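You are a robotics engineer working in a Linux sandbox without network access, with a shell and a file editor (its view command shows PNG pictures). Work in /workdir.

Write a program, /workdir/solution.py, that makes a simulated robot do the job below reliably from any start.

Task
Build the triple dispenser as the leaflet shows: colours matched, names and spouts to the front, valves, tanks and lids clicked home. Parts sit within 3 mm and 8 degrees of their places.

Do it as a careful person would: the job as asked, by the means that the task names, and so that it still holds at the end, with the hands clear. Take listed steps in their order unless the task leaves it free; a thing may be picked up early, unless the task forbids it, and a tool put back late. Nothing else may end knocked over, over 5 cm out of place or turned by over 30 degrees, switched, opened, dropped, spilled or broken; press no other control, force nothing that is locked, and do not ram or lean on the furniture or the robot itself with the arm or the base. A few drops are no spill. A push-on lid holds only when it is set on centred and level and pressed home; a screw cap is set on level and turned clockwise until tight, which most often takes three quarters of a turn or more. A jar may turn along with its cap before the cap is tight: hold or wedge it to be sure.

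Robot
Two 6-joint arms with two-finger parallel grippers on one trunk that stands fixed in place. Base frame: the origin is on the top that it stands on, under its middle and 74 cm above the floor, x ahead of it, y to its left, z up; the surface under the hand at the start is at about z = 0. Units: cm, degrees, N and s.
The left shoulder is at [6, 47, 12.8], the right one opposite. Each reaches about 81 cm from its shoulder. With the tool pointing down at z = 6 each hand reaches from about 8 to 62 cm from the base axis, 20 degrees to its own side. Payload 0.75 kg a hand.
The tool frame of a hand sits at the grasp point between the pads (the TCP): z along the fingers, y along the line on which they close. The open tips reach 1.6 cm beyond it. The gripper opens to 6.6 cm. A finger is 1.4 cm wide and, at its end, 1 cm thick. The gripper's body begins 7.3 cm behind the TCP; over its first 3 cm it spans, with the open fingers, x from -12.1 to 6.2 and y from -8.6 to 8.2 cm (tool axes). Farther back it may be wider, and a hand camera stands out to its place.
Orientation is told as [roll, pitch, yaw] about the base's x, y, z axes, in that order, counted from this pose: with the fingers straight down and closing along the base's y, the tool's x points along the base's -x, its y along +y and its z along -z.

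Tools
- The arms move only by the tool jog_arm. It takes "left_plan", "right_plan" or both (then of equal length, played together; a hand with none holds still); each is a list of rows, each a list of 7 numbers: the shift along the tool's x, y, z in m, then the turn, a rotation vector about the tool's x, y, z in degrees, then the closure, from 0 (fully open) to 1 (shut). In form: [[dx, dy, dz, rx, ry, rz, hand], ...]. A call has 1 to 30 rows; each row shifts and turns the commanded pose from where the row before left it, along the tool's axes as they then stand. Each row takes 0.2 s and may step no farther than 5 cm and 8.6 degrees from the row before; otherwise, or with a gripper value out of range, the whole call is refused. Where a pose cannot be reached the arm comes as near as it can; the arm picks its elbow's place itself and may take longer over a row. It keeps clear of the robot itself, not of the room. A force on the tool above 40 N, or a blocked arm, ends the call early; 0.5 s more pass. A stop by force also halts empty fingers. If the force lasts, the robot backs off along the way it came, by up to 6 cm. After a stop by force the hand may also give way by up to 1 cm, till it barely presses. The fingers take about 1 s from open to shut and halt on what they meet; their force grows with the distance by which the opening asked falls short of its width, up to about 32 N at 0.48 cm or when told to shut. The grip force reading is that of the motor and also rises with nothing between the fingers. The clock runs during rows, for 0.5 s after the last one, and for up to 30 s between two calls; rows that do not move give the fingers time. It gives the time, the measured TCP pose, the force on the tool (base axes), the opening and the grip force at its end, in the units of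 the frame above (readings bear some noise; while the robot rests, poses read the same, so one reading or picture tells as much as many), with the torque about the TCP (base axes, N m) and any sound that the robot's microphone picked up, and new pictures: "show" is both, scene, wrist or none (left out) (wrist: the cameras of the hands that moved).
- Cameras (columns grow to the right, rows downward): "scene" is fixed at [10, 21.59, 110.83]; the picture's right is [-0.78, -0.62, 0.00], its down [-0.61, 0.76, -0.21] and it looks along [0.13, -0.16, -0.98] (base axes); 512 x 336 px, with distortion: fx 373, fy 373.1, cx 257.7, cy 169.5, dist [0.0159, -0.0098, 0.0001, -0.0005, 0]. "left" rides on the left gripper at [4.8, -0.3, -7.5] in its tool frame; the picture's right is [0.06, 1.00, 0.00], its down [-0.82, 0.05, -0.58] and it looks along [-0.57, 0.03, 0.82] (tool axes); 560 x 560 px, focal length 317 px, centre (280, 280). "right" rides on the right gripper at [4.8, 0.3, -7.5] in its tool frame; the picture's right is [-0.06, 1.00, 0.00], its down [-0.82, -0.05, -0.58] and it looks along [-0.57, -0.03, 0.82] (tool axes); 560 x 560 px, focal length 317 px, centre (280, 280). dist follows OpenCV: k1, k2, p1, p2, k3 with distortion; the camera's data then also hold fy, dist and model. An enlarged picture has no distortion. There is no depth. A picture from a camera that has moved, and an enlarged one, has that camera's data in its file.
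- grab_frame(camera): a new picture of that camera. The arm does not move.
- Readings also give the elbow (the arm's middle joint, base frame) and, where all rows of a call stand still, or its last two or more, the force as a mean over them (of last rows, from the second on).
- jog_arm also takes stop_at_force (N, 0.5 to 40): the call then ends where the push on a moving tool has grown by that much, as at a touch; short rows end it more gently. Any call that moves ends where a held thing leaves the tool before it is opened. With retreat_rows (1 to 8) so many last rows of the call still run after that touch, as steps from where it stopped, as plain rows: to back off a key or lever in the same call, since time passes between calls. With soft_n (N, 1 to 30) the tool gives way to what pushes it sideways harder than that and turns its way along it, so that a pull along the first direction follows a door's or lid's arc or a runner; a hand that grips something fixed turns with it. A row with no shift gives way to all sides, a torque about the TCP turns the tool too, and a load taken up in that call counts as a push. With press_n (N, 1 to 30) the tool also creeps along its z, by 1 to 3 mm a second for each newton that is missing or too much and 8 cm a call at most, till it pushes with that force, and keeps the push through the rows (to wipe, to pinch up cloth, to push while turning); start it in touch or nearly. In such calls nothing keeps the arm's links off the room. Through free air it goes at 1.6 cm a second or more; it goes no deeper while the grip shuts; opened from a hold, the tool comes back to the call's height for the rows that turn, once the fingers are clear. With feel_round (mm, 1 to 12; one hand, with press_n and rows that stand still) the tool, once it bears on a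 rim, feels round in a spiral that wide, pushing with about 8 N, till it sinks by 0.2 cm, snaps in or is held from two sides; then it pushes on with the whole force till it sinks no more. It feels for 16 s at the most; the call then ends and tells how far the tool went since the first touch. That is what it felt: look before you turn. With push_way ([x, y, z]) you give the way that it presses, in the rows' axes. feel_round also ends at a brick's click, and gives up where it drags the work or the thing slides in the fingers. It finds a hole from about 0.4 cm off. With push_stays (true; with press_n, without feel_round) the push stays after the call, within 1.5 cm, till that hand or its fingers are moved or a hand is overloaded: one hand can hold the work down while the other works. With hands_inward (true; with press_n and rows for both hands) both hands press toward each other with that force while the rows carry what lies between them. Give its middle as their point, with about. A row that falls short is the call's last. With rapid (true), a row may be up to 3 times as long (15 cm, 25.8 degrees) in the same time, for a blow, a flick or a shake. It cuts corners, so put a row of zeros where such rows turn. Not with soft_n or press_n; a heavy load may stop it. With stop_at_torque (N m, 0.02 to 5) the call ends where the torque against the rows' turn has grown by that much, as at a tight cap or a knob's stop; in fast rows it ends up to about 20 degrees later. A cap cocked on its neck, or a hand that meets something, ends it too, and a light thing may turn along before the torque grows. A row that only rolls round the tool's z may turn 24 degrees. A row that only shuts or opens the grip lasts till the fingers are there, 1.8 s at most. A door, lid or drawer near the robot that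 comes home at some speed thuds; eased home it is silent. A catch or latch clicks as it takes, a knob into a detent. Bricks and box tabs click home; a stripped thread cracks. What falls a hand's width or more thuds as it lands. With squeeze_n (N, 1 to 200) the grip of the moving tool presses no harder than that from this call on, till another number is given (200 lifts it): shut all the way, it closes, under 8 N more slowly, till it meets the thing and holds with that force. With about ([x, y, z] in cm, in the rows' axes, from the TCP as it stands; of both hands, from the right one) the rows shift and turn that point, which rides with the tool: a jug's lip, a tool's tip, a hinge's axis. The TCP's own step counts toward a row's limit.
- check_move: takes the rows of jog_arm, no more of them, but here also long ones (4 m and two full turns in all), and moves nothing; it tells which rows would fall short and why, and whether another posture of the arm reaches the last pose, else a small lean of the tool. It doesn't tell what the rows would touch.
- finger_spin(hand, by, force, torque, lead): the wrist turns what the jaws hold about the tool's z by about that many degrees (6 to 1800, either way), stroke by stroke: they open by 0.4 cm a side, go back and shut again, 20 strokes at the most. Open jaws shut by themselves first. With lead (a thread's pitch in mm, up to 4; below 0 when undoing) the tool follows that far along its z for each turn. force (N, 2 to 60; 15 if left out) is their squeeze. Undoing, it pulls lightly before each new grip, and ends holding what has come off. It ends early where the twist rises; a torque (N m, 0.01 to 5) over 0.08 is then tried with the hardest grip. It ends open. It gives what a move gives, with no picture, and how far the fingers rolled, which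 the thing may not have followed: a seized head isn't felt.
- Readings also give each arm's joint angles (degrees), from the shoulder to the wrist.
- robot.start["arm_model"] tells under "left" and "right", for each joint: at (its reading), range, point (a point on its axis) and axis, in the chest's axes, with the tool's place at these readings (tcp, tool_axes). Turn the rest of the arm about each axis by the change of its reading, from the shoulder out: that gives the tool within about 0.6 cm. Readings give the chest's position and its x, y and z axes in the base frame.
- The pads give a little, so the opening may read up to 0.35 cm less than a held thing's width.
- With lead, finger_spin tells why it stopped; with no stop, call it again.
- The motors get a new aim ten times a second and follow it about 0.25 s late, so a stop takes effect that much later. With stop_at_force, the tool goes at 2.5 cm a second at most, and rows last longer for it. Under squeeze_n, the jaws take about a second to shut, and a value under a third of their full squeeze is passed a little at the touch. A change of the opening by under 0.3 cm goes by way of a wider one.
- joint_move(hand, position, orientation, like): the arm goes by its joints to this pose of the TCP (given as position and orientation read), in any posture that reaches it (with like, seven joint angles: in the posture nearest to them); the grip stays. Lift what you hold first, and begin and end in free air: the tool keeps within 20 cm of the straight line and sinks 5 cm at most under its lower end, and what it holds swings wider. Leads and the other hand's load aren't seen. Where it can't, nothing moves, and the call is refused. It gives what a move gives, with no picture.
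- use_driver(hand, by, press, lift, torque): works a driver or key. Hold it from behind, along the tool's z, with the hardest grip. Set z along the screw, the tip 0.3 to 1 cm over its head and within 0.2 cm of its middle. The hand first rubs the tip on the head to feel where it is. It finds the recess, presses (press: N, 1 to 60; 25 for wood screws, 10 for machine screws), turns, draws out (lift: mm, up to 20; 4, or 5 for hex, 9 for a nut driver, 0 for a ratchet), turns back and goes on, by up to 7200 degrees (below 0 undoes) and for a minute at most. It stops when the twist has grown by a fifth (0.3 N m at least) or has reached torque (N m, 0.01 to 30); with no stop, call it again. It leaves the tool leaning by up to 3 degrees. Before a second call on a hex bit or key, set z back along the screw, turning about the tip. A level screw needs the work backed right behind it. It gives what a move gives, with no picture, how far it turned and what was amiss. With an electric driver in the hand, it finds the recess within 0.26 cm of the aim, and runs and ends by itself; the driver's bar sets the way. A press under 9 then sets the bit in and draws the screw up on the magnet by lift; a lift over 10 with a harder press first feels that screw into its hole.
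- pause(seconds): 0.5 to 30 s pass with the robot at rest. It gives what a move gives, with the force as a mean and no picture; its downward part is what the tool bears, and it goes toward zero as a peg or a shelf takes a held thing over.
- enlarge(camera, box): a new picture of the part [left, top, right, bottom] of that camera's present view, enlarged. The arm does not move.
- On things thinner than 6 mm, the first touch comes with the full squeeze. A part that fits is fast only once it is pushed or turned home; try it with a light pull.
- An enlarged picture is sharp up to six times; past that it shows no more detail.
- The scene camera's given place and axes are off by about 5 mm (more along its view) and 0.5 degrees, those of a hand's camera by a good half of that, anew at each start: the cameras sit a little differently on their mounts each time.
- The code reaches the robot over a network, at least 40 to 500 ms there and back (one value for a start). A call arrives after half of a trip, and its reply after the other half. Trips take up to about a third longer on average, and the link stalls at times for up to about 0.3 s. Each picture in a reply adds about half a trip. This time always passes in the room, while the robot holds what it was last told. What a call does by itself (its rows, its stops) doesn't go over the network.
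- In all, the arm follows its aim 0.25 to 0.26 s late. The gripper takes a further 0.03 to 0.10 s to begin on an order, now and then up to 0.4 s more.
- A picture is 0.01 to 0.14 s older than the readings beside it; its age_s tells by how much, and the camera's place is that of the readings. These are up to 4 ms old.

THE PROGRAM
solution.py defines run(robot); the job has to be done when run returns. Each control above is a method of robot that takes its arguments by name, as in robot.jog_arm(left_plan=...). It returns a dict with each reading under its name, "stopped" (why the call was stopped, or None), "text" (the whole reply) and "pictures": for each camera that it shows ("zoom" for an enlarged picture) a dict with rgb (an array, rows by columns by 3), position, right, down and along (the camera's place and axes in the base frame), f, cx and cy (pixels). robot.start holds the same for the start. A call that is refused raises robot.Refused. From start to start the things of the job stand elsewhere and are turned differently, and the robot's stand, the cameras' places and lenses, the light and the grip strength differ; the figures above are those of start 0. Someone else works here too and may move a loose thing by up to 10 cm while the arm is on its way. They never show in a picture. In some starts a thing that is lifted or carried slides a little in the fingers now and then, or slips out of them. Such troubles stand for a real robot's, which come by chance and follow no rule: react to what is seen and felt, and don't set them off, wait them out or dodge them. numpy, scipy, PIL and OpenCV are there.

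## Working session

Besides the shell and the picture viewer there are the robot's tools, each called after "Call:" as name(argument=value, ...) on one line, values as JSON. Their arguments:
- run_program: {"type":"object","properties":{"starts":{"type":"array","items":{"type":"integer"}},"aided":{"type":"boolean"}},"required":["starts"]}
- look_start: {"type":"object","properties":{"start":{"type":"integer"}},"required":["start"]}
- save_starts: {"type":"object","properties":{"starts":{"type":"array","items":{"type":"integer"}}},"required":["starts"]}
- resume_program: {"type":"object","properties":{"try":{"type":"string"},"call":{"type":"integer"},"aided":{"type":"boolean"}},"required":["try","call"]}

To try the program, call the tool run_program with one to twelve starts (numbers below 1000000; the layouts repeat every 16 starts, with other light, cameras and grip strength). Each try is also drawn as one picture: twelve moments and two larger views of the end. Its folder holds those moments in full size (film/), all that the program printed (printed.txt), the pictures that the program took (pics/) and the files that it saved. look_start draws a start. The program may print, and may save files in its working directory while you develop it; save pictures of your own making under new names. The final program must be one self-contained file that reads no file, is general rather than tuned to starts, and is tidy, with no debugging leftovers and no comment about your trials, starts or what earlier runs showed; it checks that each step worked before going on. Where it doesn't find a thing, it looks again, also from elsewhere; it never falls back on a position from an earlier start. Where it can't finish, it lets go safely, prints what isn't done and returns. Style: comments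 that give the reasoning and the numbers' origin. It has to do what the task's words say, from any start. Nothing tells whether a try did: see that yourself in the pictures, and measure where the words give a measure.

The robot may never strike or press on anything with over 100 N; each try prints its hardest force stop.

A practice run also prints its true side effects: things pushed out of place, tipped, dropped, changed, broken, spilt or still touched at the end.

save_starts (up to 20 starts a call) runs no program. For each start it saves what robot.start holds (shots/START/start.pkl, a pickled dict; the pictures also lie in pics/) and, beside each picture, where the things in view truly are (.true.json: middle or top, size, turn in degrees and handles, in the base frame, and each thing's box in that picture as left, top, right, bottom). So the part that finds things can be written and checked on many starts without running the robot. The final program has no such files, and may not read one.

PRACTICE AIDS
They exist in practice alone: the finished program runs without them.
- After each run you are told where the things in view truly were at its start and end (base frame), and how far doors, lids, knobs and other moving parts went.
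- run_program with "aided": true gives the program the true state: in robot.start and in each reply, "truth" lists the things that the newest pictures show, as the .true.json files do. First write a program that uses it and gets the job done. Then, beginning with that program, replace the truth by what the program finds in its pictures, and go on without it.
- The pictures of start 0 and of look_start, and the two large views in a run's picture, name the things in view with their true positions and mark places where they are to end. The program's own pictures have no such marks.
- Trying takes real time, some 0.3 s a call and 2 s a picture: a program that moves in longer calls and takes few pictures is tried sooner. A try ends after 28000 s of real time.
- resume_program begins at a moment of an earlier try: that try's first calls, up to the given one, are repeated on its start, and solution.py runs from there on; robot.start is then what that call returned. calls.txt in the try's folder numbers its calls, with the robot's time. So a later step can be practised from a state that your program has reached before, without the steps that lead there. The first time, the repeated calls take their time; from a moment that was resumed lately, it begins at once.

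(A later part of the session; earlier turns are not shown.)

```bash
cd /workdir && cat src/30_vision.py src/50_eye.py
```

```text
# ---------------------------------------------------------------------------
# Vision. A thing's pose is found by moving its model until the model's
# outline lies on the edges of the right colour in the picture.
# ---------------------------------------------------------------------------

def table_colour(pixels):
    """The commonest tint among the lighter pixels: that of the bare table."""
    light = pixels.sum(1)
    pixels = pixels[light >= 0.75 * np.percentile(light, 75)] + 1.0
    tint = np.log(pixels[:, [0, 2]] / pixels[:, [1]])
    middle = np.median(tint, 0)
    for radius in (0.15, 0.08, 0.05, 0.05):
        distance = norm(tint - middle, axis=1)
        near = distance <= max(radius, distance.min())
        middle = np.median(tint[near], 0)
    return np.median(pixels[near], 0)


def likeness(pixels, colour):
    """How much pixels (divided by the table's colour) look like this colour:
    about 0 for the table and 1 for a solid part. Black and white are told by
    ratios of brightness, so that a shadow does not weaken their edges."""
    red, green, blue = np.moveaxis(pixels, -1, 0)
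    mean = (red + green + blue) / 3
    if colour == "black":
        return -np.log(mean + 0.06) / 1.2
    if colour == "white":
        return np.log(np.minimum(np.minimum(red, green), blue) + 0.15) / 0.45
    warm = (red - blue) * 0.707 / (mean + 0.08)
    leafy = (2 * green - red - blue) * 0.408 / (mean + 0.08)
    if colour == "orange":
        return np.clip(warm / 0.6, -0.05, 1.3)
    if colour == "green":
        return np.clip(leafy / 0.42, -0.05, 1.3)
    return np.clip((-warm - 0.1 - np.maximum(leafy, 0)) / 0.62, -0.05, 1.3)


class View:
    """One picture. Its methods take points and poses in the camera's axes."""

    def __init__(self, picture, white):
        self.image = (picture["rgb"] / white).astype(np.float32)
        self.size = np.array(self.image.shape[1::-1])
        self.f = picture["f"]
        self.centre = np.array([picture["cx"], picture["cy"]]) - 0.5

    def pixels(self, points):
        return self.centre + self.f * points[..., :2] / np.maximum(points[..., 2:], 0.3)

    def rays(self, pixels):
        return np.concatenate([(pixels - self.centre) / self.f, np.ones(pixels.shape[:-1] + (1,))], -1)

    def inside(self, pixels, border=4):
        return ((pixels > border) & (pixels < self.size - 1 - border)).all(-1)

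    def sample(self, pixels):
        flat = pixels.reshape(len(pixels), -1, 2).astype(np.float32)
        values = cv2.remap(self.image, flat[..., 0], flat[..., 1], cv2.INTER_LINEAR,
                           borderMode=cv2.BORDER_REPLICATE)
        return values.reshape(pixels.shape[:-1] + (3,))

    def cast(self, scene, pixels):
        """Which of the scene's (solid, pose) each pixel shows (-1: none), and at what depth."""
        rays, depth, which = self.rays(pixels), np.full(len(pixels), np.inf), np.full(len(pixels), -1)
        for index, (solid, pose) in enumerate(scene):
            corners = apply(pose, solid.corners)
            if corners[:, 2].max() < 0.3:
                continue
            hull = self.pixels(corners)
            near = np.flatnonzero(((pixels > hull.min(0)) & (pixels < hull.max(0))).all(1))
            if len(near):
                normals = solid.planes[:, :3] @ pose[:3, :3].T
                slope = rays[near] @ normals.T + 1e-12
                reach = (normals @ pose[:3, 3] - solid.planes[:, 3]) / slope
                enter = np.where(slope < 0, reach, 0).max(1)
                leave = np.where(slope > 0, reach, np.inf).min(1)
                hit = (enter < leave) & (enter < depth[near])
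                depth[near[hit]], which[near[hit]] = enter[hit], index
        return which, depth

    def mask(self, scene, grow=0):
        mask = np.zeros(self.image.shape[:2], np.uint8)
        for solid, pose in scene:
            corners = apply(pose, solid.corners)
            if corners[:, 2].min() > 0.3:
                hull = cv2.convexHull(np.round(self.pixels(corners) * 8).astype(np.int32))
                cv2.fillConvexPoly(mask, hull, 1, shift=3)
        return (cv2.dilate(mask, np.ones((2 * grow + 1,) * 2, np.uint8)) if grow else mask) > 0

    def coverage(self, solid, pose, others):
        """The share of a solid's visible face that shows its colour; 1 if too little is visible to tell."""
        pixels = np.argwhere(self.mask([(solid, pose)]))[::5, ::-1].astype(float)
        pixels = pixels[self.cast([(solid, pose)] + others, pixels)[0] == 0]
        return (likeness(self.sample(pixels[:, None]), solid.colour) > 0.3).mean() if len(pixels) > 60 else 1.0

    def align(self, solids, pose, others, reach):
        """Slides a model up to `reach` pixels to where its colours stand out
        most from what surrounds it. Gives the new pose and that contrast."""
        drawn = self.mask([(solid, pose) for solid in solids if solid.colour])
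        if not drawn.any():
            return pose, 0.0
        x, y, width, height = cv2.boundingRect(drawn.astype(np.uint8))
        room = reach + 6
        window = np.s_[max(y - room, 0):y + height + room, max(x - room, 0):x + width + room]
        free, total = ~self.mask(others)[window], 0.0
        for colour in {solid.colour for solid in solids} - {None}:
            shape = self.mask([(solid, pose) for solid in solids if solid.colour == colour and not solid.hole])
            shape = (shape & ~self.mask([(solid, pose) for solid in solids if solid.hole]))[window].astype(np.float32)
            pattern = shape - cv2.GaussianBlur(shape, (0, 0), 3)
            like = likeness(self.image[window], colour).clip(0, 1.3)
            detail = cv2.copyMakeBorder((like - cv2.GaussianBlur(like, (0, 0), 8)) * free, *[reach] * 4, cv2.BORDER_CONSTANT)
            total = total + cv2.matchTemplate(detail, pattern, cv2.TM_CCORR) / (np.abs(pattern).sum() + 30)
        _, contrast, _, place = cv2.minMaxLoc(total)
        middle = np.array([x + width / 2, y + height / 2])
        return frame(rotation=swing(self.rays(middle), self.rays(middle + place - reach))) @ pose, contrast

    def outline(self, solid, pose, step):
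        """Points every `step` pixels round a solid's outline: in its own axes,
        in the picture, and the outward directions there."""
        corners = apply(pose, solid.corners)
        if corners[:, 2].min() < 1:
            return np.zeros((0, 3)), np.zeros((0, 2)), np.zeros((0, 2))
        flat = self.pixels(corners)
        a = cv2.convexHull(flat.astype(np.float32), returnPoints=False)[:, 0]
        b = np.roll(a, -1)
        sides = flat[b] - flat[a]
        lengths = norm(sides, axis=1) + 1e-9
        ends = np.r_[0, np.cumsum(lengths)]
        along = np.arange(step / 2, ends[-1], step)
        k = np.searchsorted(ends, along) - 1
        a, b, share = a[k], b[k], ((along - ends[k]) / lengths[k])[:, None]
        pixels = flat[a] + share * sides[k]
        normals = sides[k, ::-1] * (1, -1) / lengths[k, None]
        normals *= np.sign(((pixels - flat.mean(0)) * normals).sum(1))[:, None]
        share = share * corners[a, 2:] / (share * corners[a, 2:] + (1 - share) * corners[b, 2:])
        return solid.corners[a] * (1 - share) + solid.corners[b] * share, pixels, normals

    def edges(self, pixels, normals, colour, reach):
        """Looks up to `reach` pixels along each normal for the step out of this
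        colour. Gives the edge's offset and its strength."""
        steps = np.arange(-reach - 4, reach + 4.1, 0.5)
        sideways = np.array([-1.5, 0, 1.5])[:, None] * (normals[:, ::-1] * (1, -1))[:, None, None]
        line = self.sample(pixels[:, None, None] + steps[:, None, None] * normals[:, None, None] + sideways).mean(2)
        # A face seen at a glancing angle mirrors the room and keeps only a quarter
        # of its colour. Levelling off the scale makes its outer edge the strongest.
        like = likeness(line, colour)
        total = np.cumsum(0.55 * np.tanh(like / 0.3) if colour in COLOURS else like, 1)
        k, rows = np.arange(8, len(steps) - 8), np.arange(len(pixels))
        strength = (total[:, k - 1] - total[:, k - 6] - total[:, k + 5] + total[:, k]) / 5
        best = np.argmax(np.minimum(strength, 0.4 + 0.3 * strength) * (1 - 0.5 * (steps[k] / reach) ** 2), 1)
        # The share of each pixel that has the inner colour places the edge to a fraction of a pixel.
        around = line[rows[:, None], k[best, None] + np.arange(-7, 8)]
        inner, outer = around[:, 1:4].mean(1), around[:, -4:-1].mean(1)
        contrast = inner - outer
        share = np.einsum("nkc,nc->nk", around[:, 3:-3] - outer[:, None], contrast)
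        share = np.clip(share / ((contrast ** 2).sum(1, keepdims=True) + 1e-9), 0, 1)
        return steps[k[best]] + (share.sum(1) - 4.5) / 2, strength[rows, best]


class Fit:
    """A model fitted to a view.

    `pose` and `cov` say where the solids are expected in the camera's axes and
    how surely (as a twist in the solids' own axes); `others` are the (solid,
    pose) that may hide them. Afterwards `pose` and `cov` include what the
    picture shows, `seen` counts the outline points that ought to be visible
    and `support` is the share of them that lie on an edge."""

    # Neighbouring edge points share their errors, so each counts as worse than it is.
    EDGE_SIGMA = 1.3
    WEAKEST_EDGE = 0.14

    def __init__(self, view, solids, pose, cov, others=(), reaches=(14, 8, 4, 3), step=5):
        self.view, self.solids, self.others, self.step = view, solids, list(others), step
        prior, change = np.linalg.inv(cov), np.zeros(6)
        self.pose, self.information = pose, np.zeros((6, 6))
        # An enlarged picture also enlarges what the model has wrong.
        scale = float(np.clip(view.f / 450, 1, 2))
        sigma = self.EDGE_SIGMA * scale
        for reach in np.round(np.multiply(reaches, scale)):
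            points, targets, normals = self.measure(reach)
            for width in (reach, 0.6 * reach, 0.35 * reach, 0.35 * reach):
                error, slopes = self.errors(points, targets, normals)
                weights = 1 / (1 + (error / width) ** 2) ** 2 / max(sigma, 0.35 * reach) ** 2
                self.information = slopes.T @ (slopes * weights[:, None])
                change -= np.linalg.solve(self.information + prior, slopes.T @ (weights * error) + prior @ change)
                self.pose = pose @ twist(change)
        self.on_edge = np.abs(self.errors(points, targets, normals)[0]) < sigma
        self.targets = targets
        self.cov = np.linalg.inv(self.information + prior)
        self.change = change
        self.surprise = float(np.sqrt(change @ prior @ change))
        self.hits = int(self.on_edge.sum())
        self.support = self.hits / max(self.seen, 1)

    def measure(self, reach):
        view = self.view
        drawn = [(k, s) for k, s in enumerate(self.solids) if s.colour]
        outlines = [view.outline(solid, self.pose, self.step) for _, solid in drawn]
        owner = np.concatenate([np.full(len(o[0]), k) for (k, _), o in zip(drawn, outlines)]).astype(int)
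        points, pixels, normals = (np.concatenate(column) for column in zip(*outlines))
        scene = [(solid, self.pose) for solid in self.solids] + self.others
        colours = np.array([solid.colour or "" for solid, _ in scene] + [""])
        colour, hole = colours[owner], np.array([s.hole for s in self.solids])[owner]
        # A point counts if nothing lies before it, and its own colour does not go on beyond it.
        own = len(self.solids)
        within = view.cast(scene, pixels - 0.7 * normals)[0]
        beyond, behind = view.cast(scene, pixels + 3 * normals)
        depth = apply(self.pose, points)[:, 2]
        open_beyond = (colours[beyond] != colour) & ((beyond < own) | (behind > depth - 0.6))
        visible = (within < own) & (colours[within] == colour) & (hole | open_beyond) & view.inside(pixels)
        self.seen = int(visible.sum())
        normals = np.where(hole[:, None], -normals, normals)
        found, offsets = np.zeros(len(points), bool), np.zeros(len(points))
        for name in set(colour[visible]):
            k = np.flatnonzero(visible & (colour == name))
            offsets[k], strength = view.edges(pixels[k], normals[k], name, reach)
            found[k] = strength > self.WEAKEST_EDGE
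        # An edge that borders on something nearer is that thing's edge.
        targets = pixels + offsets[:, None] * normals
        found[found] = view.cast(self.others, (targets + 2 * normals)[found])[1] > depth[found] - 0.6
        return points[found], targets[found], normals[found]

    def errors(self, points, targets, normals):
        """The points' distances from their edges, and how these change with a twist."""
        seen = apply(self.pose, points)
        depth = np.maximum(seen[:, 2:], 0.3)
        slope = np.c_[normals, -(normals * seen[:, :2]).sum(1, keepdims=True) / depth] * self.view.f / depth
        slope = slope @ self.pose[:3, :3]
        error = ((self.view.pixels(seen) - targets) * normals).sum(1)
        return error, np.c_[slope, np.radians(np.cross(points, slope))]


# ---------------------------------------------------------------------------
# The hand cameras, tied to the calibration.
# ---------------------------------------------------------------------------

# What no model of a fixed thing gets right: shifts and turns of its fit.
MODEL_ERROR = spread(0.025, 0.025, 0.04, 0.15, 0.15, 0.08)


class Eye:
    """The camera on an arm's hand, with its latest picture."""

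    def __init__(self, arm):
        self.arm, self.calibration = arm, arm.calibration
        picture = arm.robot.start["pictures"][arm.side]
        # The fingers fill the sides of a picture from row 205 down.
        self.white, self.tints = table_colour(picture["rgb"][:200].reshape(-1, 3)), []
        self.view = View(picture, self.white)
        self.find_mount()

    def receive(self, reply, name):
        picture = reply["pictures"][name]
        self.arm.hear(reply)
        self.arm.is_read_at(picture_pose(picture) @ inv(self.arm.nominal_mount))
        return picture

    def look(self):
        picture = self.receive(self.arm.robot.grab_frame(camera=self.arm.side), self.arm.side)
        self.balance(picture)
        self.view = View(picture, self.white)
        return self.view

    def balance(self, picture):
        """Exposure and cast differ from camera to camera, so colours are told relative to
        the table's. That is learnt from high views of the stretch before the leaflet."""
        camera = self.arm.camera()
        pixels = np.stack(np.meshgrid(np.arange(0, 560, 6), np.arange(0, 200, 6)), -1).reshape(-1, 2)
        rays = self.view.rays(pixels) @ camera[:3, :3].T
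        ground = camera[:2, 3] + rays[:, :2] * camera[2, 3] / np.maximum(-rays[:, 2:], 0.01)
        columns, rows = pixels[(np.abs(ground - (28, 0)) < (18, 55)).all(1)].T
        if camera[2, 3] > 24 and len(rows) > len(pixels) / 2:
            self.tints.append(table_colour(picture["rgb"][rows, columns]))
            self.white = np.median(self.tints, 0)

    def zoom(self, point, radius):
        """An enlarged view of a ball round a point."""
        seen = apply(inv(self.arm.camera()), point)
        half = np.clip(self.view.f * radius / max(seen[2], 1), self.view.size[0] / 12, self.view.size[0] / 2 - 1)
        middle = np.clip(self.view.pixels(seen), half, self.view.size - half)
        box = [int(round(value)) for value in (*(middle - half), *(middle + half))]
        return View(self.receive(self.arm.robot.enlarge(camera=self.arm.side, box=box), "zoom"), self.white)

    def find_mount(self):
        """The fingers' outline tells how the camera really sits on the hand."""
        rows = Calibration.MOUNT[self.arm.side]

        def expect():
            slopes = np.zeros((6, 40))
            slopes[:, rows] = -adjoint(self.arm.mount())
            return inv(self.arm.mount()), slopes

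        pose, slopes = expect()
        fit = Fit(self.view, finger_solids(self.arm.opening), pose, slopes @ self.calibration.cov @ slopes.T,
                  reaches=(30, 22, 12, 6, 3, 3), step=3)
        if fit.support > 0.8:
            self.calibration.update(expect, fit, spread(0.02, 0.02, 0.03, 0.05, 0.05, 0.05))

    def fingers(self, margin=0.12):
        return [(solid, inv(self.arm.mount())) for solid in finger_solids(self.arm.opening, margin)]

    def scene(self, things):
        """These things as (solid, pose) in the camera's axes."""
        to_camera = inv(self.arm.camera())
        return [(solid, to_camera @ thing.pose) for thing in things for solid in thing.solids]

    def carried(self, part):
        """The same for a part in this hand, whose pose is in the tool's axes."""
        return [(solid, inv(self.arm.mount()) @ part.pose) for solid in part.solids] if part else []

    def expectation(self, pose, on_base):
        """A function that predicts where the camera sees a pose, given in the
        dispenser's axes or the robot's, and how that depends on the calibration."""
        side = self.arm.side

        def expect():
            slopes = np.zeros((6, 40))
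            world = self.calibration.base() @ pose if on_base else pose
            if on_base:
                slopes[:, Calibration.BASE] = adjoint(inv(world) @ frame(self.calibration.state[:3]))[:, [0, 1, 2, 5]]
            joints = -adjoint(inv(world) @ self.arm.pose()) @ jacobian(self.arm.true_joints(), side)
            slopes[:, Calibration.OFFSETS[side]] = slopes[:, Calibration.PLAY[side]] = joints
            slopes[:, Calibration.MOUNT[side]] = -adjoint(inv(world) @ self.arm.camera())
            return inv(self.arm.camera()) @ world, slopes

        return expect

    def fit(self, solids, expect, own, others, view=None):
        """Fits solids near where they are expected, searching as far as that is in doubt."""
        view = view or self.view
        pose, slopes = expect()
        cov = 2 * slopes @ self.calibration.cov @ slopes.T + own
        corners = np.concatenate([solid.corners for solid in solids if solid.colour])
        seen = apply(pose, corners)
        corners = corners[view.inside(view.pixels(seen), -40) & (seen[:, 2] > 1)]
        changes = np.linalg.cholesky(cov).T
        moved = np.array([(view.pixels(apply(pose @ twist(change), corners)) - view.pixels(apply(pose, corners))).ravel()
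                          for change in changes])
        reach = int(np.clip(2.5 * norm(moved) / max(len(corners), 1) ** 0.5, 5, 60))

        def fit_from(start):
            return Fit(view, solids, start, cov, others, reaches=(min(reach, 14), min(reach, 8), 5, 3, 3))

        fit = fit_from(view.align(solids, pose, others, reach)[0] if reach > 9 else pose)
        if fit.support < 0.7 and reach > 40 and fit.seen > 100:
            # So far off, a large thing is not only shifted but warped. It is sought
            # again from a grid of starts along the two ways that are most in doubt.
            ways = np.linalg.svd(moved, full_matrices=False)[0].T[:2] @ changes
            starts = [view.align(solids, pose @ twist(steps @ ways), others, 24)
                      for steps in itertools.product(np.arange(-1.8, 1.9, 0.6), repeat=2)]
            starts.sort(key=lambda start: -start[1])
            fit = max([fit] + [fit_from(start) for start, _ in starts[:4]], key=lambda fit: fit.hits)
        return fit

    def find_dispenser(self):
        """Searches the picture, redrawn as from above, for the three coloured
        pairs of rims. Gives a score (near 3 for a clear view), pose and colour order."""
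        per_cm, best = 2.5, (0.0, None, None)
        steps = np.arange(-34, 34, 1 / per_cm)
        across = np.abs(np.arange(-10, 11)) / per_cm
        for yaw in range(-24, 25, 4):
            ahead = shift(34, 0, 0) @ turn(z=yaw)
            columns = dict.fromkeys(COLOURS, 0.0)
            for x, z, (a, b) in ((0, DECK + SOCKET_RIM, (2.5, 2.5)), (SLOT_X, FLOOR + SLOT_RIM, (0.9, 2.9))):
                grid = np.stack(np.meshgrid(steps + x, steps, [z], indexing="ij"), -1)[:, :, 0]
                pixels = self.view.pixels(apply(inv(self.arm.camera()) @ ahead, grid))
                above = self.view.sample(pixels)
                off_rim = np.maximum(across[:, None] - a, across - b)
                near, far = np.exp(-(off_rim / 0.4) ** 2), np.exp(-off_rim ** 2)
                for colour in COLOURS:
                    like = likeness(above, colour).clip(0, 1) * self.view.inside(pixels)
                    rim = cv2.filter2D(like, -1, near / near.sum() - far / far.sum())
                    columns[colour] = columns[colour] + np.sqrt(cv2.dilate(rim, None).clip(0))
            for order in itertools.permutations(COLOURS):
                total = sum(np.roll(columns[colour], round(k * PITCH * per_cm), 1) for colour, k in zip(order, (-1, 0, 1)))
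                _, score, _, (j, i) = cv2.minMaxLoc(cv2.GaussianBlur(total, (0, 0), 1))
                if score > best[0]:
                    best = score, ahead @ shift(steps[i], steps[j]), order
        return best

    def leaflet_scores(self, poses):
        """For each pose, how much whiter the picture is inside the sheet's edges than outside."""
        across, up = np.linspace(-20, 20, 24), np.linspace(1, 20, 8)
        white = likeness(cv2.GaussianBlur(self.view.image, (0, 0), 1), "white").clip(0, 1.2)
        white[self.view.mask(self.fingers(0.4))] = np.nan
        sides = []
        for inset in (0.6, -0.6):
            edge = [(inset, y, 0) for y in across] + [(x, y, 0) for x in up for y in both(21 - inset)]
            edge = np.c_[apply(turn(y=-60), edge), np.ones(len(edge))]
            pixels = self.view.pixels((edge @ (inv(self.arm.camera()) @ poses).transpose(0, 2, 1))[..., :3])
            columns, rows = np.moveaxis(np.round(pixels).astype(int).clip(0, self.view.size - 1), -1, 0)
            sides.append(np.where(self.view.inside(pixels), white[rows, columns], np.nan))
        return np.nansum((sides[0] - sides[1]).clip(-0.4, 0.4), 1)

    def spot(self, known):
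        """The loose parts in the picture. `known` things are looked past."""
        view, camera = self.view, self.arm.camera()
        others = self.scene(known) + self.fingers()
        rays = view.rays(np.stack(np.meshgrid(*map(np.arange, view.size)), -1)) @ camera[:3, :3].T
        ground = camera[:3, 3] + rays * (camera[2, 3] - 2) / np.maximum(-rays[..., 2:], 0.01)
        # Past 60 degrees from the vertical, things hide each other and their places are too unsure.
        free = (-rays[..., 2] > 0.5 * norm(rays, axis=2)) & (np.abs(ground[..., :2] - (38, 0)) < (36, 70)).all(2)
        free &= ~view.mask(others, grow=2)
        smooth, found = cv2.GaussianBlur(view.image, (0, 0), 1), []
        for colour in (*COLOURS, "black", "white"):
            like = likeness(smooth, colour)
            if colour == "white":
                like = like - cv2.morphologyEx(like, cv2.MORPH_OPEN, np.ones((25, 25), np.uint8))
            patches = (like > (0.55 if colour == "black" else 0.25)) & free
            for contour in cv2.findContours(patches.astype(np.uint8), cv2.RETR_EXTERNAL, cv2.CHAIN_APPROX_NONE)[0]:
                contour = contour if colour in COLOURS else cv2.convexHull(contour)
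                if cv2.contourArea(contour) > 50:
                    blob = (cv2.drawContours(np.zeros(free.shape, np.uint8), [contour], 0, 1, -1) > 0) & free
                    match = blob.sum() > 50 and self.identify(blob, colour, float(np.median(like[blob])), free, others)
                    if match:
                        found.append(match)
                        free &= ~view.mask(self.scene([match]))
        return found

    def identify(self, blob, colour, depth_of_colour, free, others):
        """Tries each kind of part on a patch of colour. Gives the part that fits best, if any does."""
        view, camera, best = self.view, self.arm.camera(), (0, None)
        # The table shows through a tank, which leaves it little more than half the colour.
        kinds = ["tank"] * (depth_of_colour < 0.9) + ["plate", "valve", "lid"] * (depth_of_colour > 0.6)
        kinds = {"white": ["strainer"], "black": ["seal"]}.get(colour, kinds)
        target = np.argwhere(blob).mean(0)[::-1]

        def on_table(pixel, height):
            ray = camera[:3, :3] @ view.rays(pixel)
            return (camera[:3, 3] - ray * (camera[2, 3] - height) / ray[2]) * (1, 1, 0)

        for kind in kinds:
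            trials = []
            for yaw in range(0, {"plate": 180, "valve": 90}.get(kind, 1), 15):
                part = Thing(kind, colour, turn(z=yaw))
                height = part.middle()[2]
                part.pose[:3, 3] = on_table(target, height)
                for _ in range(3):
                    shape = view.mask(self.scene([part])[:1]) & free
                    moments = cv2.moments(shape.astype(np.uint8))
                    middle = np.array([moments["m10"], moments["m01"]]) / moments["m00"] if shape.any() else target
                    part.pose[:3, 3] += on_table(target, height) - on_table(middle, height)
                trials.append(((shape & blob).sum() / (shape | blob).sum(), part))
            overlap, part = max(trials, key=lambda trial: trial[0])
            if overlap > 0.5:
                fit = self.fit(part.solids, self.expectation(part.pose, False), spread(0.4, 0.4, 0.05, 0.3, 0.3, 8), others)
                part.pose, part.evidence = camera @ fit.pose, fit.hits * fit.support * overlap ** 2
                score = overlap + fit.support
                if fit.support > 0.6 and fit.hits > 6 and score > best[0]:
                    best = score, part
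        return best[1]

    def read_front(self, part, others):
        """Looks closely for a plate's name or a valve's spout. If the picture
        tells, turns the part's pose so that they face its front and returns True."""
        if part.kind == "plate" and abs(self.facing(part)) < 0.33:
            return False
        view = self.zoom(part.middle(), 6)
        others = self.scene(others) + self.fingers()
        fit = self.fit(part.solids, self.expectation(part.pose, False), spread(0.15, 0.15, 0.05, 0.3, 0.3, 3), others, view)
        if fit.support < 0.6:
            return False

        def visible(points, pose):
            """The pixels of those of the points that nothing hides."""
            seen = apply(pose, points)
            pixels = view.pixels(seen)
            depth = view.cast([(solid, pose) for solid in part.solids[:2]] + others, pixels)[1]
            return pixels[view.inside(pixels) & (depth > seen[:, 2] - 0.1)]

        if part.kind == "plate":
            away = 0 if self.facing(part) > 0 else 180
            grid = [(-0.7, y, z) for y in np.linspace(-1.6, 1.6, 50) for z in np.linspace(1.1, 1.9, 12)]
            pixels = visible(grid, fit.pose @ turn(z=away))
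            if len(pixels) < len(grid) / 2:
                return False
            # White letters lift the colour's weakest channel well above that of the bare face.
            weakest = view.sample(pixels[:, None]).min(2)
            lettered = (weakest > 1.5 * np.percentile(weakest, 20) + 0.03).mean()
            if 0.03 < lettered < 0.1:
                return False
            yaw = away if lettered >= 0.1 else away + 180
        else:
            # Polished metal mirrors light and dark in streaks, where the table is even.
            light = np.log(cv2.GaussianBlur(view.image.mean(2), (0, 0), 1.5) + 0.1)
            streaks = np.hypot(*np.gradient(light)) * view.f / fit.pose[2, 3]
            grid = [(x, y, 1.5) for x in np.linspace(-4.6, -3, 16) for y in np.linspace(-0.4, 0.4, 7)]
            shares = []
            for yaw in range(0, 360, 90):
                columns, rows = visible(grid, fit.pose @ turn(z=yaw)).astype(int).T
                shares.append((streaks[rows, columns] > 1.0).mean() if len(rows) > 25 else np.nan)
            shares = np.array(shares)
            if (shares > 0.35).sum() != 1 or (shares > 0.2).sum() != 1:
                return False
            yaw = 90 * np.nanargmax(shares)
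        part.pose, part.front_known = part.pose @ turn(z=yaw), True
        return True

    def facing(self, part):
        """The cosine between a part's front and the way to the camera."""
        way = self.arm.camera()[:3, 3] - part.middle()
        return -part.pose[:3, 0] @ way / norm(way)
```

```bash
cd /workdir && cat dev/full.py build.py ed.py && cat dev/e30.py && ls runs | tail -20
```

```text
# ---- development logging ----
import time, traceback
np.set_printoptions(precision=2, suppress=True, linewidth=190, floatmode='fixed')
DETAIL=open('detail.txt','w')
def log(*a): print(*a,file=DETAIL,flush=True)
class S: clock=0; n=0; ctx=None; quiet=0; calls=0; reply={}; truth=[]; note=[]
def bgr(view): return np.clip(view.image[:,:,::-1]*160,0,255).astype(np.uint8).copy()
def overlay(view,fit):
    im=bgr(view)
    for s in fit.solids:
        Q=apply(fit.pose,s.corners)
        if Q[:,2].min()>.3 and s.colour: cv2.polylines(im,[(cv2.convexHull(view.pixels(Q).astype(np.float32))*16).astype(np.int32)],True,(0,0,255),1,cv2.LINE_AA,4)
    for t,ok in zip(fit.targets,fit.on_edge): cv2.circle(im,tuple(int(round(a)) for a in t),1,(0,255,255) if ok else (255,0,255),-1)
    return im
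def wrapm(cls,name):
    def deco(f):
        old=getattr(cls,name); setattr(cls,name,lambda self,*a,**k: f(old,self,*a,**k))
    return deco
FITS=[]
@wrapm(Fit,'__init__')
def _(old,self,*a,**k): old(self,*a,**k); FITS.append(self); del FITS[:-40]
def show(tag,f):
    S.n+=1; cv2.imwrite('o%03d.jpg'%S.n,overlay(f.view,f),[1,80]); log('      fit',S.n,tag,'c%d'%S.calls,f.seen,'%.2f'%f.support,f.change,np.sqrt(np.diag(f.cov))[:3])
class Proxy:
    def __init__(s,r): s.r=r; s.start=r.start; s.Refused=r.Refused
    def __getattr__(s,n):
        def call(**k):
            r=getattr(s.r,n)(**k); S.calls+=1; S.truth=r.get('truth') or S.truth
            if 'clock' in r: S.clock=r['clock']; S.reply=r
            if r.get('heard'): log('   HEARD',r['heard'],'c%d'%S.calls); S.note.append(r['heard'])
            if n=='jog_arm' and (r['stopped'] or 'out of reach' in r['text']): log('   TEXT c%d'%S.calls,r['stopped'],re.findall('out of reach.*',r['text']))
            return r
        return call
@wrapm(Arm,'approach')
def _(old,self,goal,point,*a):
    S.ctx=goal,point; log('  approach',a,'from',-self.error(goal,point)); old(self,goal,point,*a)
@wrapm(Arm,'lower')
def _(old,self,goal,point,*a):
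    S.ctx=goal,point; log('  lower',np.round(a,2),'from',-self.error(goal,point),'drag %.1f'%self.drag); r=old(self,goal,point,*a)
    if not r: log('  blocked')
    return r
@wrapm(Arm,'nudge')
def _(old,self,step):
    old(self,step); F=S.reply.get(self.side+'_mean force') or [0]
    log('    c%d'%(S.calls),-self.error(*S.ctx),'F',np.round(F,1),'step',step[:5])
@wrapm(Arm,'press')
def _(old,self,p,d,most):
    log('  press',most); r=old(self,p,d,most); log('  pressed',r)
    if 'stuck' in d.__code__.co_freevars: S.note.append('wedge%d'%r)
    return r
@wrapm(Arm,'tap')
def _(old,self,goal,p,d,depths):
    log('  tap'); S.tap=1; S.ctx=goal,p; old(self,goal,p,d,depths); S.tap=0
@wrapm(Arm,'send')
def _(old,self,rows):
    old(self,rows)
    if getattr(S,'tap',0) and len(rows)>4: log('    push c%d'%S.calls,-self.error(*S.ctx)); S.note.append('.')
@wrapm(Hands,'seated')
def _(old,self,eye,part):
    r=old(self,eye,part)
    if part.kind!='plate': show('seated %s'%r,FITS[-1])
    if r is None or r>.6: S.lines[-1]+=' seat=%s'%(r and round(r,1))
    return r
@wrapm(View,'coverage')
def _(old,self,*a): r=old(self,*a); log('      coverage %.2f'%r); return r
@wrapm(Bench,'calibrate')
def _(old,self,*a): r=old(self,*a); show('base %s'%r,FITS[-1]); return r
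@wrapm(Hands,'measure')
def _(old,self,eye,part,d):
    try: old(self,eye,part,d)
    finally: show('table',FITS[-1])
@wrapm(Hands,'measure_held')
def _(old,self,eye,*a,**k):
    p=self.held.pose; del FITS[:]; old(self,eye,*a,**k); show('held',FITS[0])
    if len(FITS)>1: show('sought',max(FITS[1:],key=lambda f:f.hits*f.support)); S.note.append('sought')
    log('      held moved',untwist(inv(pinch(self.held.kind))@self.held.pose@inv(p)@pinch(self.held.kind)),'w',eye.arm.opening)
@wrapm(Hands,'sight')
def _(old,self,eye,*a):
    if not a: S.note.append('try')
    old(self,eye,*a)
@wrapm(Job,'look_round')
def _(old,self):
    old(self); print('base',self.calibration.state[:4],'n',len(self.loose),'least',round(self.loose[-1].evidence),'fronts?',sum(not p.front_known for p in self.loose),'t',S.clock)
    log('white',[e.white for e in self.eyes.values()],'leaflet',[t.pose[:2,3] for t in self.surroundings[1:]])
    for p in self.sightings: log(p,p.pose[:3,3],round(heading(p.pose)),round(p.evidence),p.front_known,p in self.loose)
@wrapm(Hands,'press_top')
def _(old,self,part,d): log(' = press_top',part,'c%d'%S.calls); S.note.append('TOP'+part.kind[0]); return old(self,part,d)
@wrapm(Hands,'press_below')
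def _(old,self,part,d): log(' = press_below',part,'c%d'%S.calls); S.note.append('PINCH'+part.kind[0]); old(self,part,d)
@wrapm(Hands,'reach_over')
def _(old,self,*a): r=old(self,*a); log('  over',r[0].side,r[1],r[0].q); return r
@wrapm(Job,'secure')
def _(old,self,column):
    S.note=[]; old(self,column)
    if S.note: S.lines[-1]+=' | '+' '.join(S.note)+(' OWED' if self.excused else ''); log('SECURED',S.lines[-1])
S.lines=[]
@wrapm(Job,'carry')
def _(old,self,part,move,column=None):
    S.note=[]; t0=S.clock; log('\n==',part,part.pose[:2,3],move.side,'tilt',move.tilt,'cost %.1f'%move.cost,'->',column or move.goal[:2,3],'t%.0f c%d'%(S.clock,S.calls),inverse(move.goal@move.grasp,move.side))
    try: old(self,part,move,column)
    except Trouble as e: log('TROUBLE',e,S.note); S.lines.append('%s %s%d TROUBLE c%d %s'%(part,move.side[0],move.tilt,S.calls,' '.join(S.note))); raise
    n=S.note.count('try')
    line='%s %s%d%s %s'%((part.colour[0]+'.' if part.kind not in PLAIN else '')+part.kind[:3],move.side[0],move.tilt,' x%d'%n if n>1 else '' if column else ' relay',' '.join(n for n in S.note if n!='try'))
    S.lines.append(line.strip()); log('DONE',line)
import pickle,sys,types
sys.modules['sol']=types.ModuleType('sol')
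for _c in (Job,Arm,Eye,View,Thing,Solid,Calibration): _c.__module__='sol'; setattr(sys.modules['sol'],_c.__name__,_c)
class Pk(pickle.Pickler):
    def persistent_id(s,o): return 'robot' if isinstance(o,Proxy) else 'img' if isinstance(o,np.ndarray) and o.ndim==3 and o.shape[0]>300 else None
class Un(pickle.Unpickler):
    def persistent_load(s,k): return s.robot if k=='robot' else np.ones((560,560,3),np.float32)
@wrapm(Job,'advance')
def _(old,self,kind):
    if len(self.open_columns(kind))==3:
        with open('state_%s.pkl'%kind,'wb') as f: Pk(f).dump((self,S.calls))
        log('SNAPSHOT',kind,S.calls)
    old(self,kind)
def run(robot):
    resumed=robot.start.get('clock')!=0
    if resumed:
        u=Un(open(open('/workdir/resume.txt').read().strip(),'rb')); u.robot=Proxy(robot); job,S.calls=u.load(); job.look_round=lambda:None
    else: job=Job(Proxy(robot))
    try:
        try: job.build()
        except (Trouble, robot.Refused) as trouble: print(f"Giving up: {trouble}.")
        job.finish()
    except Exception as e:
        log(traceback.format_exc()); print('CRASH',repr(e)[:200])
    print('; '.join(S.lines)); print('owed',job.clicks_owed(),'cpu %.0f'%time.process_time())
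import glob,sys
# usage: build.py [dev script] : src/*.py (without 9x files when a dev script is given) -> solution.py
files=sorted(glob.glob('/workdir/src/*.py'))
if len(sys.argv)>1: files=[f for f in files if not f.split('/')[-1].startswith('99')]+sys.argv[1:]
open('/workdir/solution.py','w').write(''.join(open(f).read() for f in files))
compile(open('/workdir/solution.py').read(),'solution.py','exec')
def sub(f,a,b):
    f='/workdir/'+f; s=open(f).read(); assert s.count(a)==1,(f,s.count(a),a); open(f,'w').write(s.replace(a,b))
def between(f,a,b,new):
    f='/workdir/'+f; s=open(f).read(); assert s.count(a)==1,(f,s.count(a),a); i=s.index(a); j=s.index(b,i) if b else len(s); open(f,'w').write(s[:i]+new+s[j:])

def tap(self, goal, point, done, depths):
    shoulder=np.eye(6)[1]; down=shoulder/-self.levers(point)[2,1]
    relax=-self.way*self.band(self.q)*(0,0,0,1,1,1)
    for count in range(10):
        above=self.height(goal,point)-0.45
        if above<0.1 or done() or self.force>self.drag+7.5: break
        self.nudge(down*min(above,0.45)+(0 if count else relax))
    level=self.command+down*min(self.height(goal,point),0.55)
    def go(tag,cmds):
        q=self.q.copy(); n=len(self.sounds); e=self.error(goal,point); self.send(self.rows(cmds)+self.still(2))
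        print('  ',tag,'dq',self.q-q,'dp',(e-self.error(goal,point))[:3],'h %.2f'%self.height(goal,point),'Fz %.1f'%self.force,self.sounds[n:],file=OUT,flush=True)
    go('push',[level+down*(0.4-s) for s in (.8,.6,.4,.2,0)])
    if not done() and S.first: go('more',[level+down*(0.7-s) for s in (.15,0)])
    c=self.command.copy()
    go('un1 ',[c-shoulder*a for a in (.3,.6,.9)])
    go('un2 ',[c-shoulder*a for a in (1.2,1.5,1.8)])
    go('un3 ',[c-shoulder*a for a in (2.1,2.4,2.7,3.0)])
    go('un4 ',[c-shoulder*4.5])
    self.way=-shoulder
Arm.tap=tap
OUT=open('exp.txt','w')
def run(robot):
    u=Un(open(open('/workdir/resume.txt').read().strip(),'rb')); u.robot=Proxy(robot); job,S.calls=u.load()
    Job.secure=lambda s,c:None
    S.first=True
    for kind in('tank','strainer'):
        job.persist(lambda: job.advance(kind), lambda: not job.open_columns(kind), 8)
    print('before',job.sounds)
    def stack(c): return [p for p in job.fitted if p.column==c and p.kind!='plate']
    def trial(part):
        n=len(job.sounds); print(part.column,part.kind,file=OUT)
        SEATS['strainer']=SEATS['strainer']._replace(clicks=True)
        job.press_top(part,lambda:'snap' in job.sounds[n:])
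        SEATS['strainer']=SEATS['strainer']._replace(clicks=False)
        part.failures.clear(); h=job.sounds[n:]; n=len(job.sounds)
        if 'pop' in h: job.press_below(stack(part.column)[0],lambda:'snap' in job.sounds[n:]); stack(part.column)[0].failures.clear()
        print(part.column,part.kind,h,job.sounds[n:],end='; ')
    for c in('blue','orange'): trial(stack(c)[-1])
    job.persist(lambda: job.advance('lid'), lambda: not job.open_columns('lid'), 8)
    for c in job.columns: trial(stack(c)[-1])
    S.first=False
    for k in range(3):
        for c in job.columns: trial(stack(c)[-1])
035_start110
035_start111
035_start96
035_start97
035_start98
035_start99
036_start102
036_start97
037_start104
037_start97
038_start112
038_start114
038_start115
038_start116
038_start117
038_start119
038_start121
038_start122
039_start114
040_start114
```

```bash
cd /workdir && for r in runs/037_* runs/038_*; do echo "## $r"; grep SECURED $r/detail.txt | cut -c9-150 | tr '\n' ';'; echo; done; echo; head -c 6000 runs/040_start114/exp.txt
```

```text
## runs/037_start104
b.tan l0 | TOPt snap .;g.tan l0 | TOPt snap, pop . PINCHv snap;o.tan l0 | TOPt snap, pop . PINCHv snap;g.lid l-8 | TOPl snap, pop . PINCHv snap;o.lid l-32 | TOPl snap .;b.lid l0 | TOPl snap .;
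## runs/037_start97
b.tan l0 | TOPt snap .;g.tan l0 | TOPt snap .;o.tan l-16 | TOPt snap .;o.lid r0 | TOPl . snap .;g.lid r-16 | TOPl . snap, pop . PINCHv snap;b.lid r-40 | TOPl . snap .;
## runs/038_start112
b.tan l0 | TOPt snap .;g.tan l0 x2 | TOPt snap, pop . PINCHv snap;o.tan l-8 | TOPt snap .;o.lid r-16 | TOPl . snap .;g.lid r-32 | TOPl snap .;b.lid l0 | TOPl snap, pop . PINCHv snap;
## runs/038_start114
o.tan l0 | TOPt snap .;g.tan l0 | TOPt snap, pop . PINCHv snap pop PINCHv snap;b.tan l0 | TOPt snap, pop . PINCHv snap;g.lid l0 | TOPl . snap, pop . PINCHv snap;o.lid l-24 | TOPl snap .;b.lid l0 x2 | TOPl snap .;
## runs/038_start115
b.tan l0 | TOPt snap .;g.tan l0 | TOPt snap .;o.tan l-8 | TOPt snap .;o.lid r-16 wedge1 | TOPl . snap .;g.lid r-40 | TOPl snap .;b.lid l0 | TOPl snap, pop . PINCHv snap;
## runs/038_start116
b.tan l0 | TOPt snap, pop . PINCHv snap;g.tan l0 | TOPt snap, pop . PINCHv snap;o.tan l-8 | TOPt . snap, pop . PINCHv snap;str r-32 pop, pop | PINCHv snap PINCHv PINCHv PINCHv PINCHv PINCHv pop snap PINCHv PINCHv PINCHv PINCHv PINCHt pop PINCHv snap PINCHv PINCHv p;g.lid l-24 | TOPl snap . OWED;o.lid r-16 | TOPl . snap . OWED;b.lid l0 | TOPl snap, pop . PINCHv snap OWED;b.lid l0 | TOPl snap, pop . PINCHv snap OWED | PINCHv PINCHv PINCHv PINCHv PINCHv PINCHv PINCHt pop PINCHv snap PINCHv PINCHv TOPl . . pop . P;
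## runs/038_start117
g.tan l0 | TOPt snap .;b.tan l0 | TOPt snap, pop . PINCHv snap;o.tan l-8 | TOPt snap .;o.lid r-16 | TOPl . snap, pop . PINCHv snap;b.lid l0 | TOPl snap .;g.lid l-32 | TOPl snap .;
## runs/038_start119

## runs/038_start121
b.tan l0 | TOPt snap .;o.tan l0 | TOPt snap .;g.tan l0 | TOPt snap .;o.lid r-24 | TOPl snap .;g.lid l-16 | TOPl snap, pop, pop . PINCHv snap PINCHv PINCHv PINCHv PINCHv PINCHv PINCHv PINCHt PINCHt pop snap PINCHv PINCHv PINCHv PINCHt TO;b.lid l0 | TOPl snap . OWED;b.lid l0 | TOPl snap . OWED | PINCHv PINCHv PINCHv PINCHv PINCHv PINCHv PINCHt pop pop, snap pop PINCHv snap PINCHv PINCHv TOPl . pop . snap .;
## runs/038_start122
g.val l0 wedge1 | PINCHv PINCHv PINCHv PINCHv PINCHv PINCHv OWED;b.tan l0 | PINCHv TOPt snap . OWED;g.tan l-16 | PINCHv pop snap TOPt snap, pop . PINCHv snap OWED;o.tan l-32 x2 | TOPt snap, pop . PINCHv snap OWED;o.lid r0 x2 | TOPl snap, pop . PINCHv snap OWED;g.lid r-16 | TOPl . snap . OWED;b.lid r-32 | TOPl . snap . OWED;b.lid r-32 | TOPl . snap . OWED | PINCHv PINCHv PINCHv PINCHv PINCHv pop snap PINCHv PINCHv PINCHv pop snap PINCHv PINCHv PINCHv PINCHv pop sn;

blue strainer
   push dq [-0.02  0.73 -0.09  0.08  0.16 -0.03] dp [ 0.03 -0.00 -0.40] h -0.00 Fz 8.0 ['snap', 'snap']
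   un1  dq [-0.01  0.02 -0.00 -0.00 -0.02 -0.01] dp [ 0.00 -0.01 -0.01] h -0.01 Fz 4.3 ['pop']
   un2  dq [-0.01  0.01 -0.05 -0.00  0.04 -0.01] dp [ 0.00 -0.01  0.02] h 0.01 Fz 1.7 []
   un3  dq [-0.03 -0.21  0.06  0.10 -0.04 -0.05] dp [-0.00  0.03  0.10] h 0.11 Fz -0.5 []
   un4  dq [ 0.06 -1.79  0.05 -0.15  0.03  0.08] dp [-0.12  0.08  1.06] h 1.16 Fz 1.0 []
orange strainer
   push dq [-0.02  0.55  0.10  0.02 -0.35 -0.02] dp [ 0.06 -0.11 -0.52] h 0.02 Fz 2.8 ['snap']
   un1  dq [ 0.02  0.08 -0.35  0.00  0.26  0.02] dp [ 0.03 -0.02  0.11] h 0.13 Fz -1.4 []
   un2  dq [-0.00 -0.03  0.06 -0.00 -0.02 -0.00] dp [-0.01  0.01  0.00] h 0.13 Fz -0.0 []
   un3  dq [-0.01 -0.06  0.01  0.01  0.25 -0.00] dp [-0.05  0.08  0.05] h 0.18 Fz -2.3 []
   un4  dq [ 0.00 -1.86  0.08 -0.04 -0.51  0.00] dp [ 0.01 -0.04  1.51] h 1.69 Fz 2.2 []
blue lid
   push dq [0.03 0.90 0.10 0.07 0.10 0.02] dp [ 0.01  0.05 -0.60] h -0.08 Fz 7.7 ['snap']
   un1  dq [ 0.01  0.07 -0.06  0.00 -0.00  0.01] dp [ 0.03 -0.02 -0.01] h -0.09 Fz 6.1 ['pop']
   un2  dq [ 0.05 -0.08  0.04 -0.10  0.04  0.06] dp [-0.03  0.02  0.03] h -0.06 Fz 0.0 []
   un3  dq [ 0.05 -0.37 -0.11  0.02 -0.02  0.04] dp [0.05 0.00 0.28] h 0.22 Fz 0.2 []
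   un4  dq [-0.10 -1.44  0.11  0.14 -0.17 -0.12] dp [-0.07  0.05  0.82] h 1.04 Fz 0.4 []
green lid
   push dq [ 0.06  0.90 -0.04 -0.02  0.16  0.05] dp [ 0.03  0.01 -0.61] h -0.11 Fz 5.8 ['snap']
   un1  dq [-0.02  0.00 -0.07  0.03  0.27 -0.02] dp [-0.04  0.05  0.04] h -0.07 Fz -1.4 []
   un2  dq [ 0.01  0.04 -0.12  0.10  0.06  0.00] dp [0.05 0.00 0.03] h -0.04 Fz 0.4 []
   un3  dq [ 0.00 -0.33  0.11 -0.19 -0.25  0.02] dp [-0.04 -0.06  0.18] h 0.14 Fz 0.1 []
   un4  dq [ 0.01 -1.57  0.02  0.03  0.02  0.01] dp [-0.07  0.11  1.11] h 1.25 Fz -0.1 []
orange lid
   push dq [-0.01  0.77 -0.01 -0.05  0.04 -0.01] dp [-0.00 -0.04 -0.64] h -0.12 Fz 3.7 ['snap']
   un1  dq [ 0.00  0.03 -0.09  0.01  0.15  0.00] dp [-0.01  0.02  0.02] h -0.10 Fz -0.2 []
   un2  dq [-0.05 -0.13  0.23  0.09 -0.30 -0.04] dp [ 0.00 -0.02 -0.01] h -0.11 Fz 5.9 []
   un3  dq [-0.04 -0.02 -0.09  0.01  0.31 -0.04] dp [-0.07  0.05  0.07] h -0.04 Fz -0.4 []
   un4  dq [ 0.04 -1.72  0.02 -0.01 -0.21  0.04] dp [-0.00  0.06  1.42] h 1.38 Fz 0.8 []
blue lid
   push dq [ 0.01  0.96  0.06 -0.03 -0.11  0.02] dp [ 0.05 -0.05 -0.61] h -0.14 Fz 8.0 ['pop']
   un1  dq [ 0.00  0.03 -0.05  0.10  0.13  0.09] dp [0.01 0.04 0.01] h -0.13 Fz 5.0 []
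   un2  dq [-0.02 -0.01 -0.03 -0.00  0.04 -0.02] dp [-0.01 -0.01  0.02] h -0.10 Fz 0.7 []
   un3  dq [ 0.03 -0.33  0.00 -0.09  0.12  0.05] dp [-0.06  0.03  0.20] h 0.10 Fz -1.7 []
   un4  dq [ 0.01 -1.60  0.02  0.06 -0.12 -0.00] dp [-0.04  0.07  0.96] h 1.06 Fz -0.5 []
green lid
   push dq [ 0.00  0.85 -0.18  0.02  0.03 -0.00] dp [ 0.08 -0.08 -0.52] h -0.07 Fz 6.9 []
   un1  dq [ 0.00  0.03 -0.04  0.00  0.01  0.00] dp [ 0.01 -0.01  0.00] h -0.07 Fz 8.3 []
   un2  dq [-0.00 -0.06  0.04 -0.00  0.01 -0.00] dp [-0.02  0.02  0.02] h -0.05 Fz 2.2 []
   un3  dq [-0.02 -0.32  0.15  0.06 -0.05 -0.03] dp [-0.04  0.06  0.15] h 0.10 Fz -0.1 []
   un4  dq [ 0.01 -1.42 -0.03 -0.04  0.03  0.01] dp [-0.07  0.07  1.03] h 1.12 Fz 0.9 []
orange lid
   push dq [ 0.00  0.50  0.15 -0.08 -0.25 -0.01] dp [ 0.01 -0.07 -0.50] h -0.05 Fz 2.5 []
   un1  dq [-0.01  0.19 -0.32  0.01  0.33 -0.01] dp [-0.00 -0.00  0.01] h -0.04 Fz 1.8 []
   un2  dq [ 0.00 -0.03  0.05 -0.01 -0.12 -0.00] dp [ 0.01 -0.02 -0.00] h -0.04 Fz 2.9 []
   un3  dq [ 0.05 -0.05 -0.01  0.01  0.26  0.05] dp [-0.01  0.10  0.05] h 0.01 Fz -2.0 []
   un4  dq [-0.07 -1.89  0.20  0.08 -0.21 -0.06] dp [-0.09  0.09  1.48] h 1.49 Fz 1.2 []
blue lid
   push dq [ 0.05  1.05 -0.04 -0.12 -0.11  0.07] dp [ 0.08 -0.10 -0.62] h -0.11 Fz 5.5 ['pop']
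   un1  dq [ 0.00 -0.02 -0.03 -0.00  0.15  0.00] dp [-0.03  0.03  0.03] h -0.08 Fz 1.6 []
   un2  dq [-0.00  0.01 -0.03  0.00 -0.08 -0.00] dp [ 0.03 -0.03  0.01] h -0.07 Fz 0.3 []
   un3  dq [-0.07 -0.43 -0.06  0.11 -0.01 -0.09] dp [ 0.00 -0.01  0.29] h 0.22 Fz -0.7 []
   un4  dq [-0.05 -1.75 -0.01 -0.05  0.06 -0.04] dp [-0.14  0.06  1.07] h 1.29 Fz -0.6 []
green lid
   push dq [ 0.02  0.70  0.05 -0.08 -0.03  0.02] dp [ 0.01 -0.04 -0.53] h -0.07 Fz 5.5 []
   un1  dq [-0.02  0.02 -0.07  0.02  0.14 -0.02] dp [-0.02  0.01  0.02] h -0.05 Fz 3.2 []
   un2  dq [-0.02  0.02 -0.07  0.02  0.14 -0.02] dp [-0.02  0.01  0.02] h -0.03 Fz -1.2 []
   un3  dq [-0.03 -0.38  0.10 -0.05 -0.02 -0.02] dp [-0.07  0.02  0.22] h 0.19 Fz -0.6 []
   un4  dq [ 0.02 -1.60 -0.06 -0.06  0.15  0.03] dp [-0.10  0.11  1.18] h 1.36 Fz -0.9 []
orange lid
   push dq [ 0.00  0.31  0.04  0.01 -0.15  0.00] dp [ 0.04 -0.05 -0.28] h -0.04 Fz 2.3 []
   un1  dq [-0.00  0.14 -0.26  0.01  0.22 -0.00] dp [ 0.01 -0.02  0.02] h -0.02 Fz 0.3 []
   un2  dq [ 0.01 -0.02  0.03  0.00 -0.01  0.01] dp [-0.00  0.01 -0.00] h -0.02 Fz 0.9 []
   un3  dq [ 0.02 -0.39 -0.11 -0.02  0.09  0.02] dp [-0.01  0.02  0.38] h 0.35 Fz 0.0 []
   un4  dq [-0.02 -1.45  0.06  0.03 -0.02 -0.02] dp [-0.07  0.10  1.18] h 1.53 Fz 0.1 []
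blue lid
   push dq [-0.01  1.11 -0.07  0.07  0.06 -0.02] dp [ 0.07 -0.04 -0.64] h -0.10 Fz 8.2 []
   un1  dq [-0.04  0.02 -0.05  0.10  0.12 -0.05] dp [-0.01  0.02  0.01] h -0.09 Fz 2.0 ['pop']
   un2  dq [-0.02  0.01 -0.04  0.00 -0.17 -0.02] dp [ 0.05 -0.06  0.01] h -0.08 Fz -0.3 []
   un3  dq [ 0.01 -0.39 -0.03 -0.20  0.21  0.04] dp [-0.11  0.01  0.25] h 0.17 Fz -0.4 []
   un4  dq [-0.00 -1.71  0.09  0.04 -0.08 -0.01] dp [-0.09  0.10  0.99] h 1.16 Fz 0.2 []
green lid
   push dq [-0.10  0.96 -0.15  0.11  0.39 -0.11] dp [-0.04 -0.00 -0.61] h -0.09 Fz 4.9 []
   un1  dq [ 0.00  0.02 -0.07  0.00  0.05  0.00] dp [ 0.01 -0.01  0.02] h -0.07 Fz 3.7 []
   un2  dq [ 0.02 -0.06  0.07 -0.02 -0.12  0.02] dp [ 0.01 -0.00 -0.00] h -0.07 Fz 3.1 []
   un3  dq [-0.02 -0.52  0.05 -0.09 -0.02 -0.01] dp [-0.06  0.01  0.35] h 0.28 Fz -0.7 []
   un4  dq [ 0.04 -1.72  0.04  0.02  0.05  0.04] dp [-0.07  0
```

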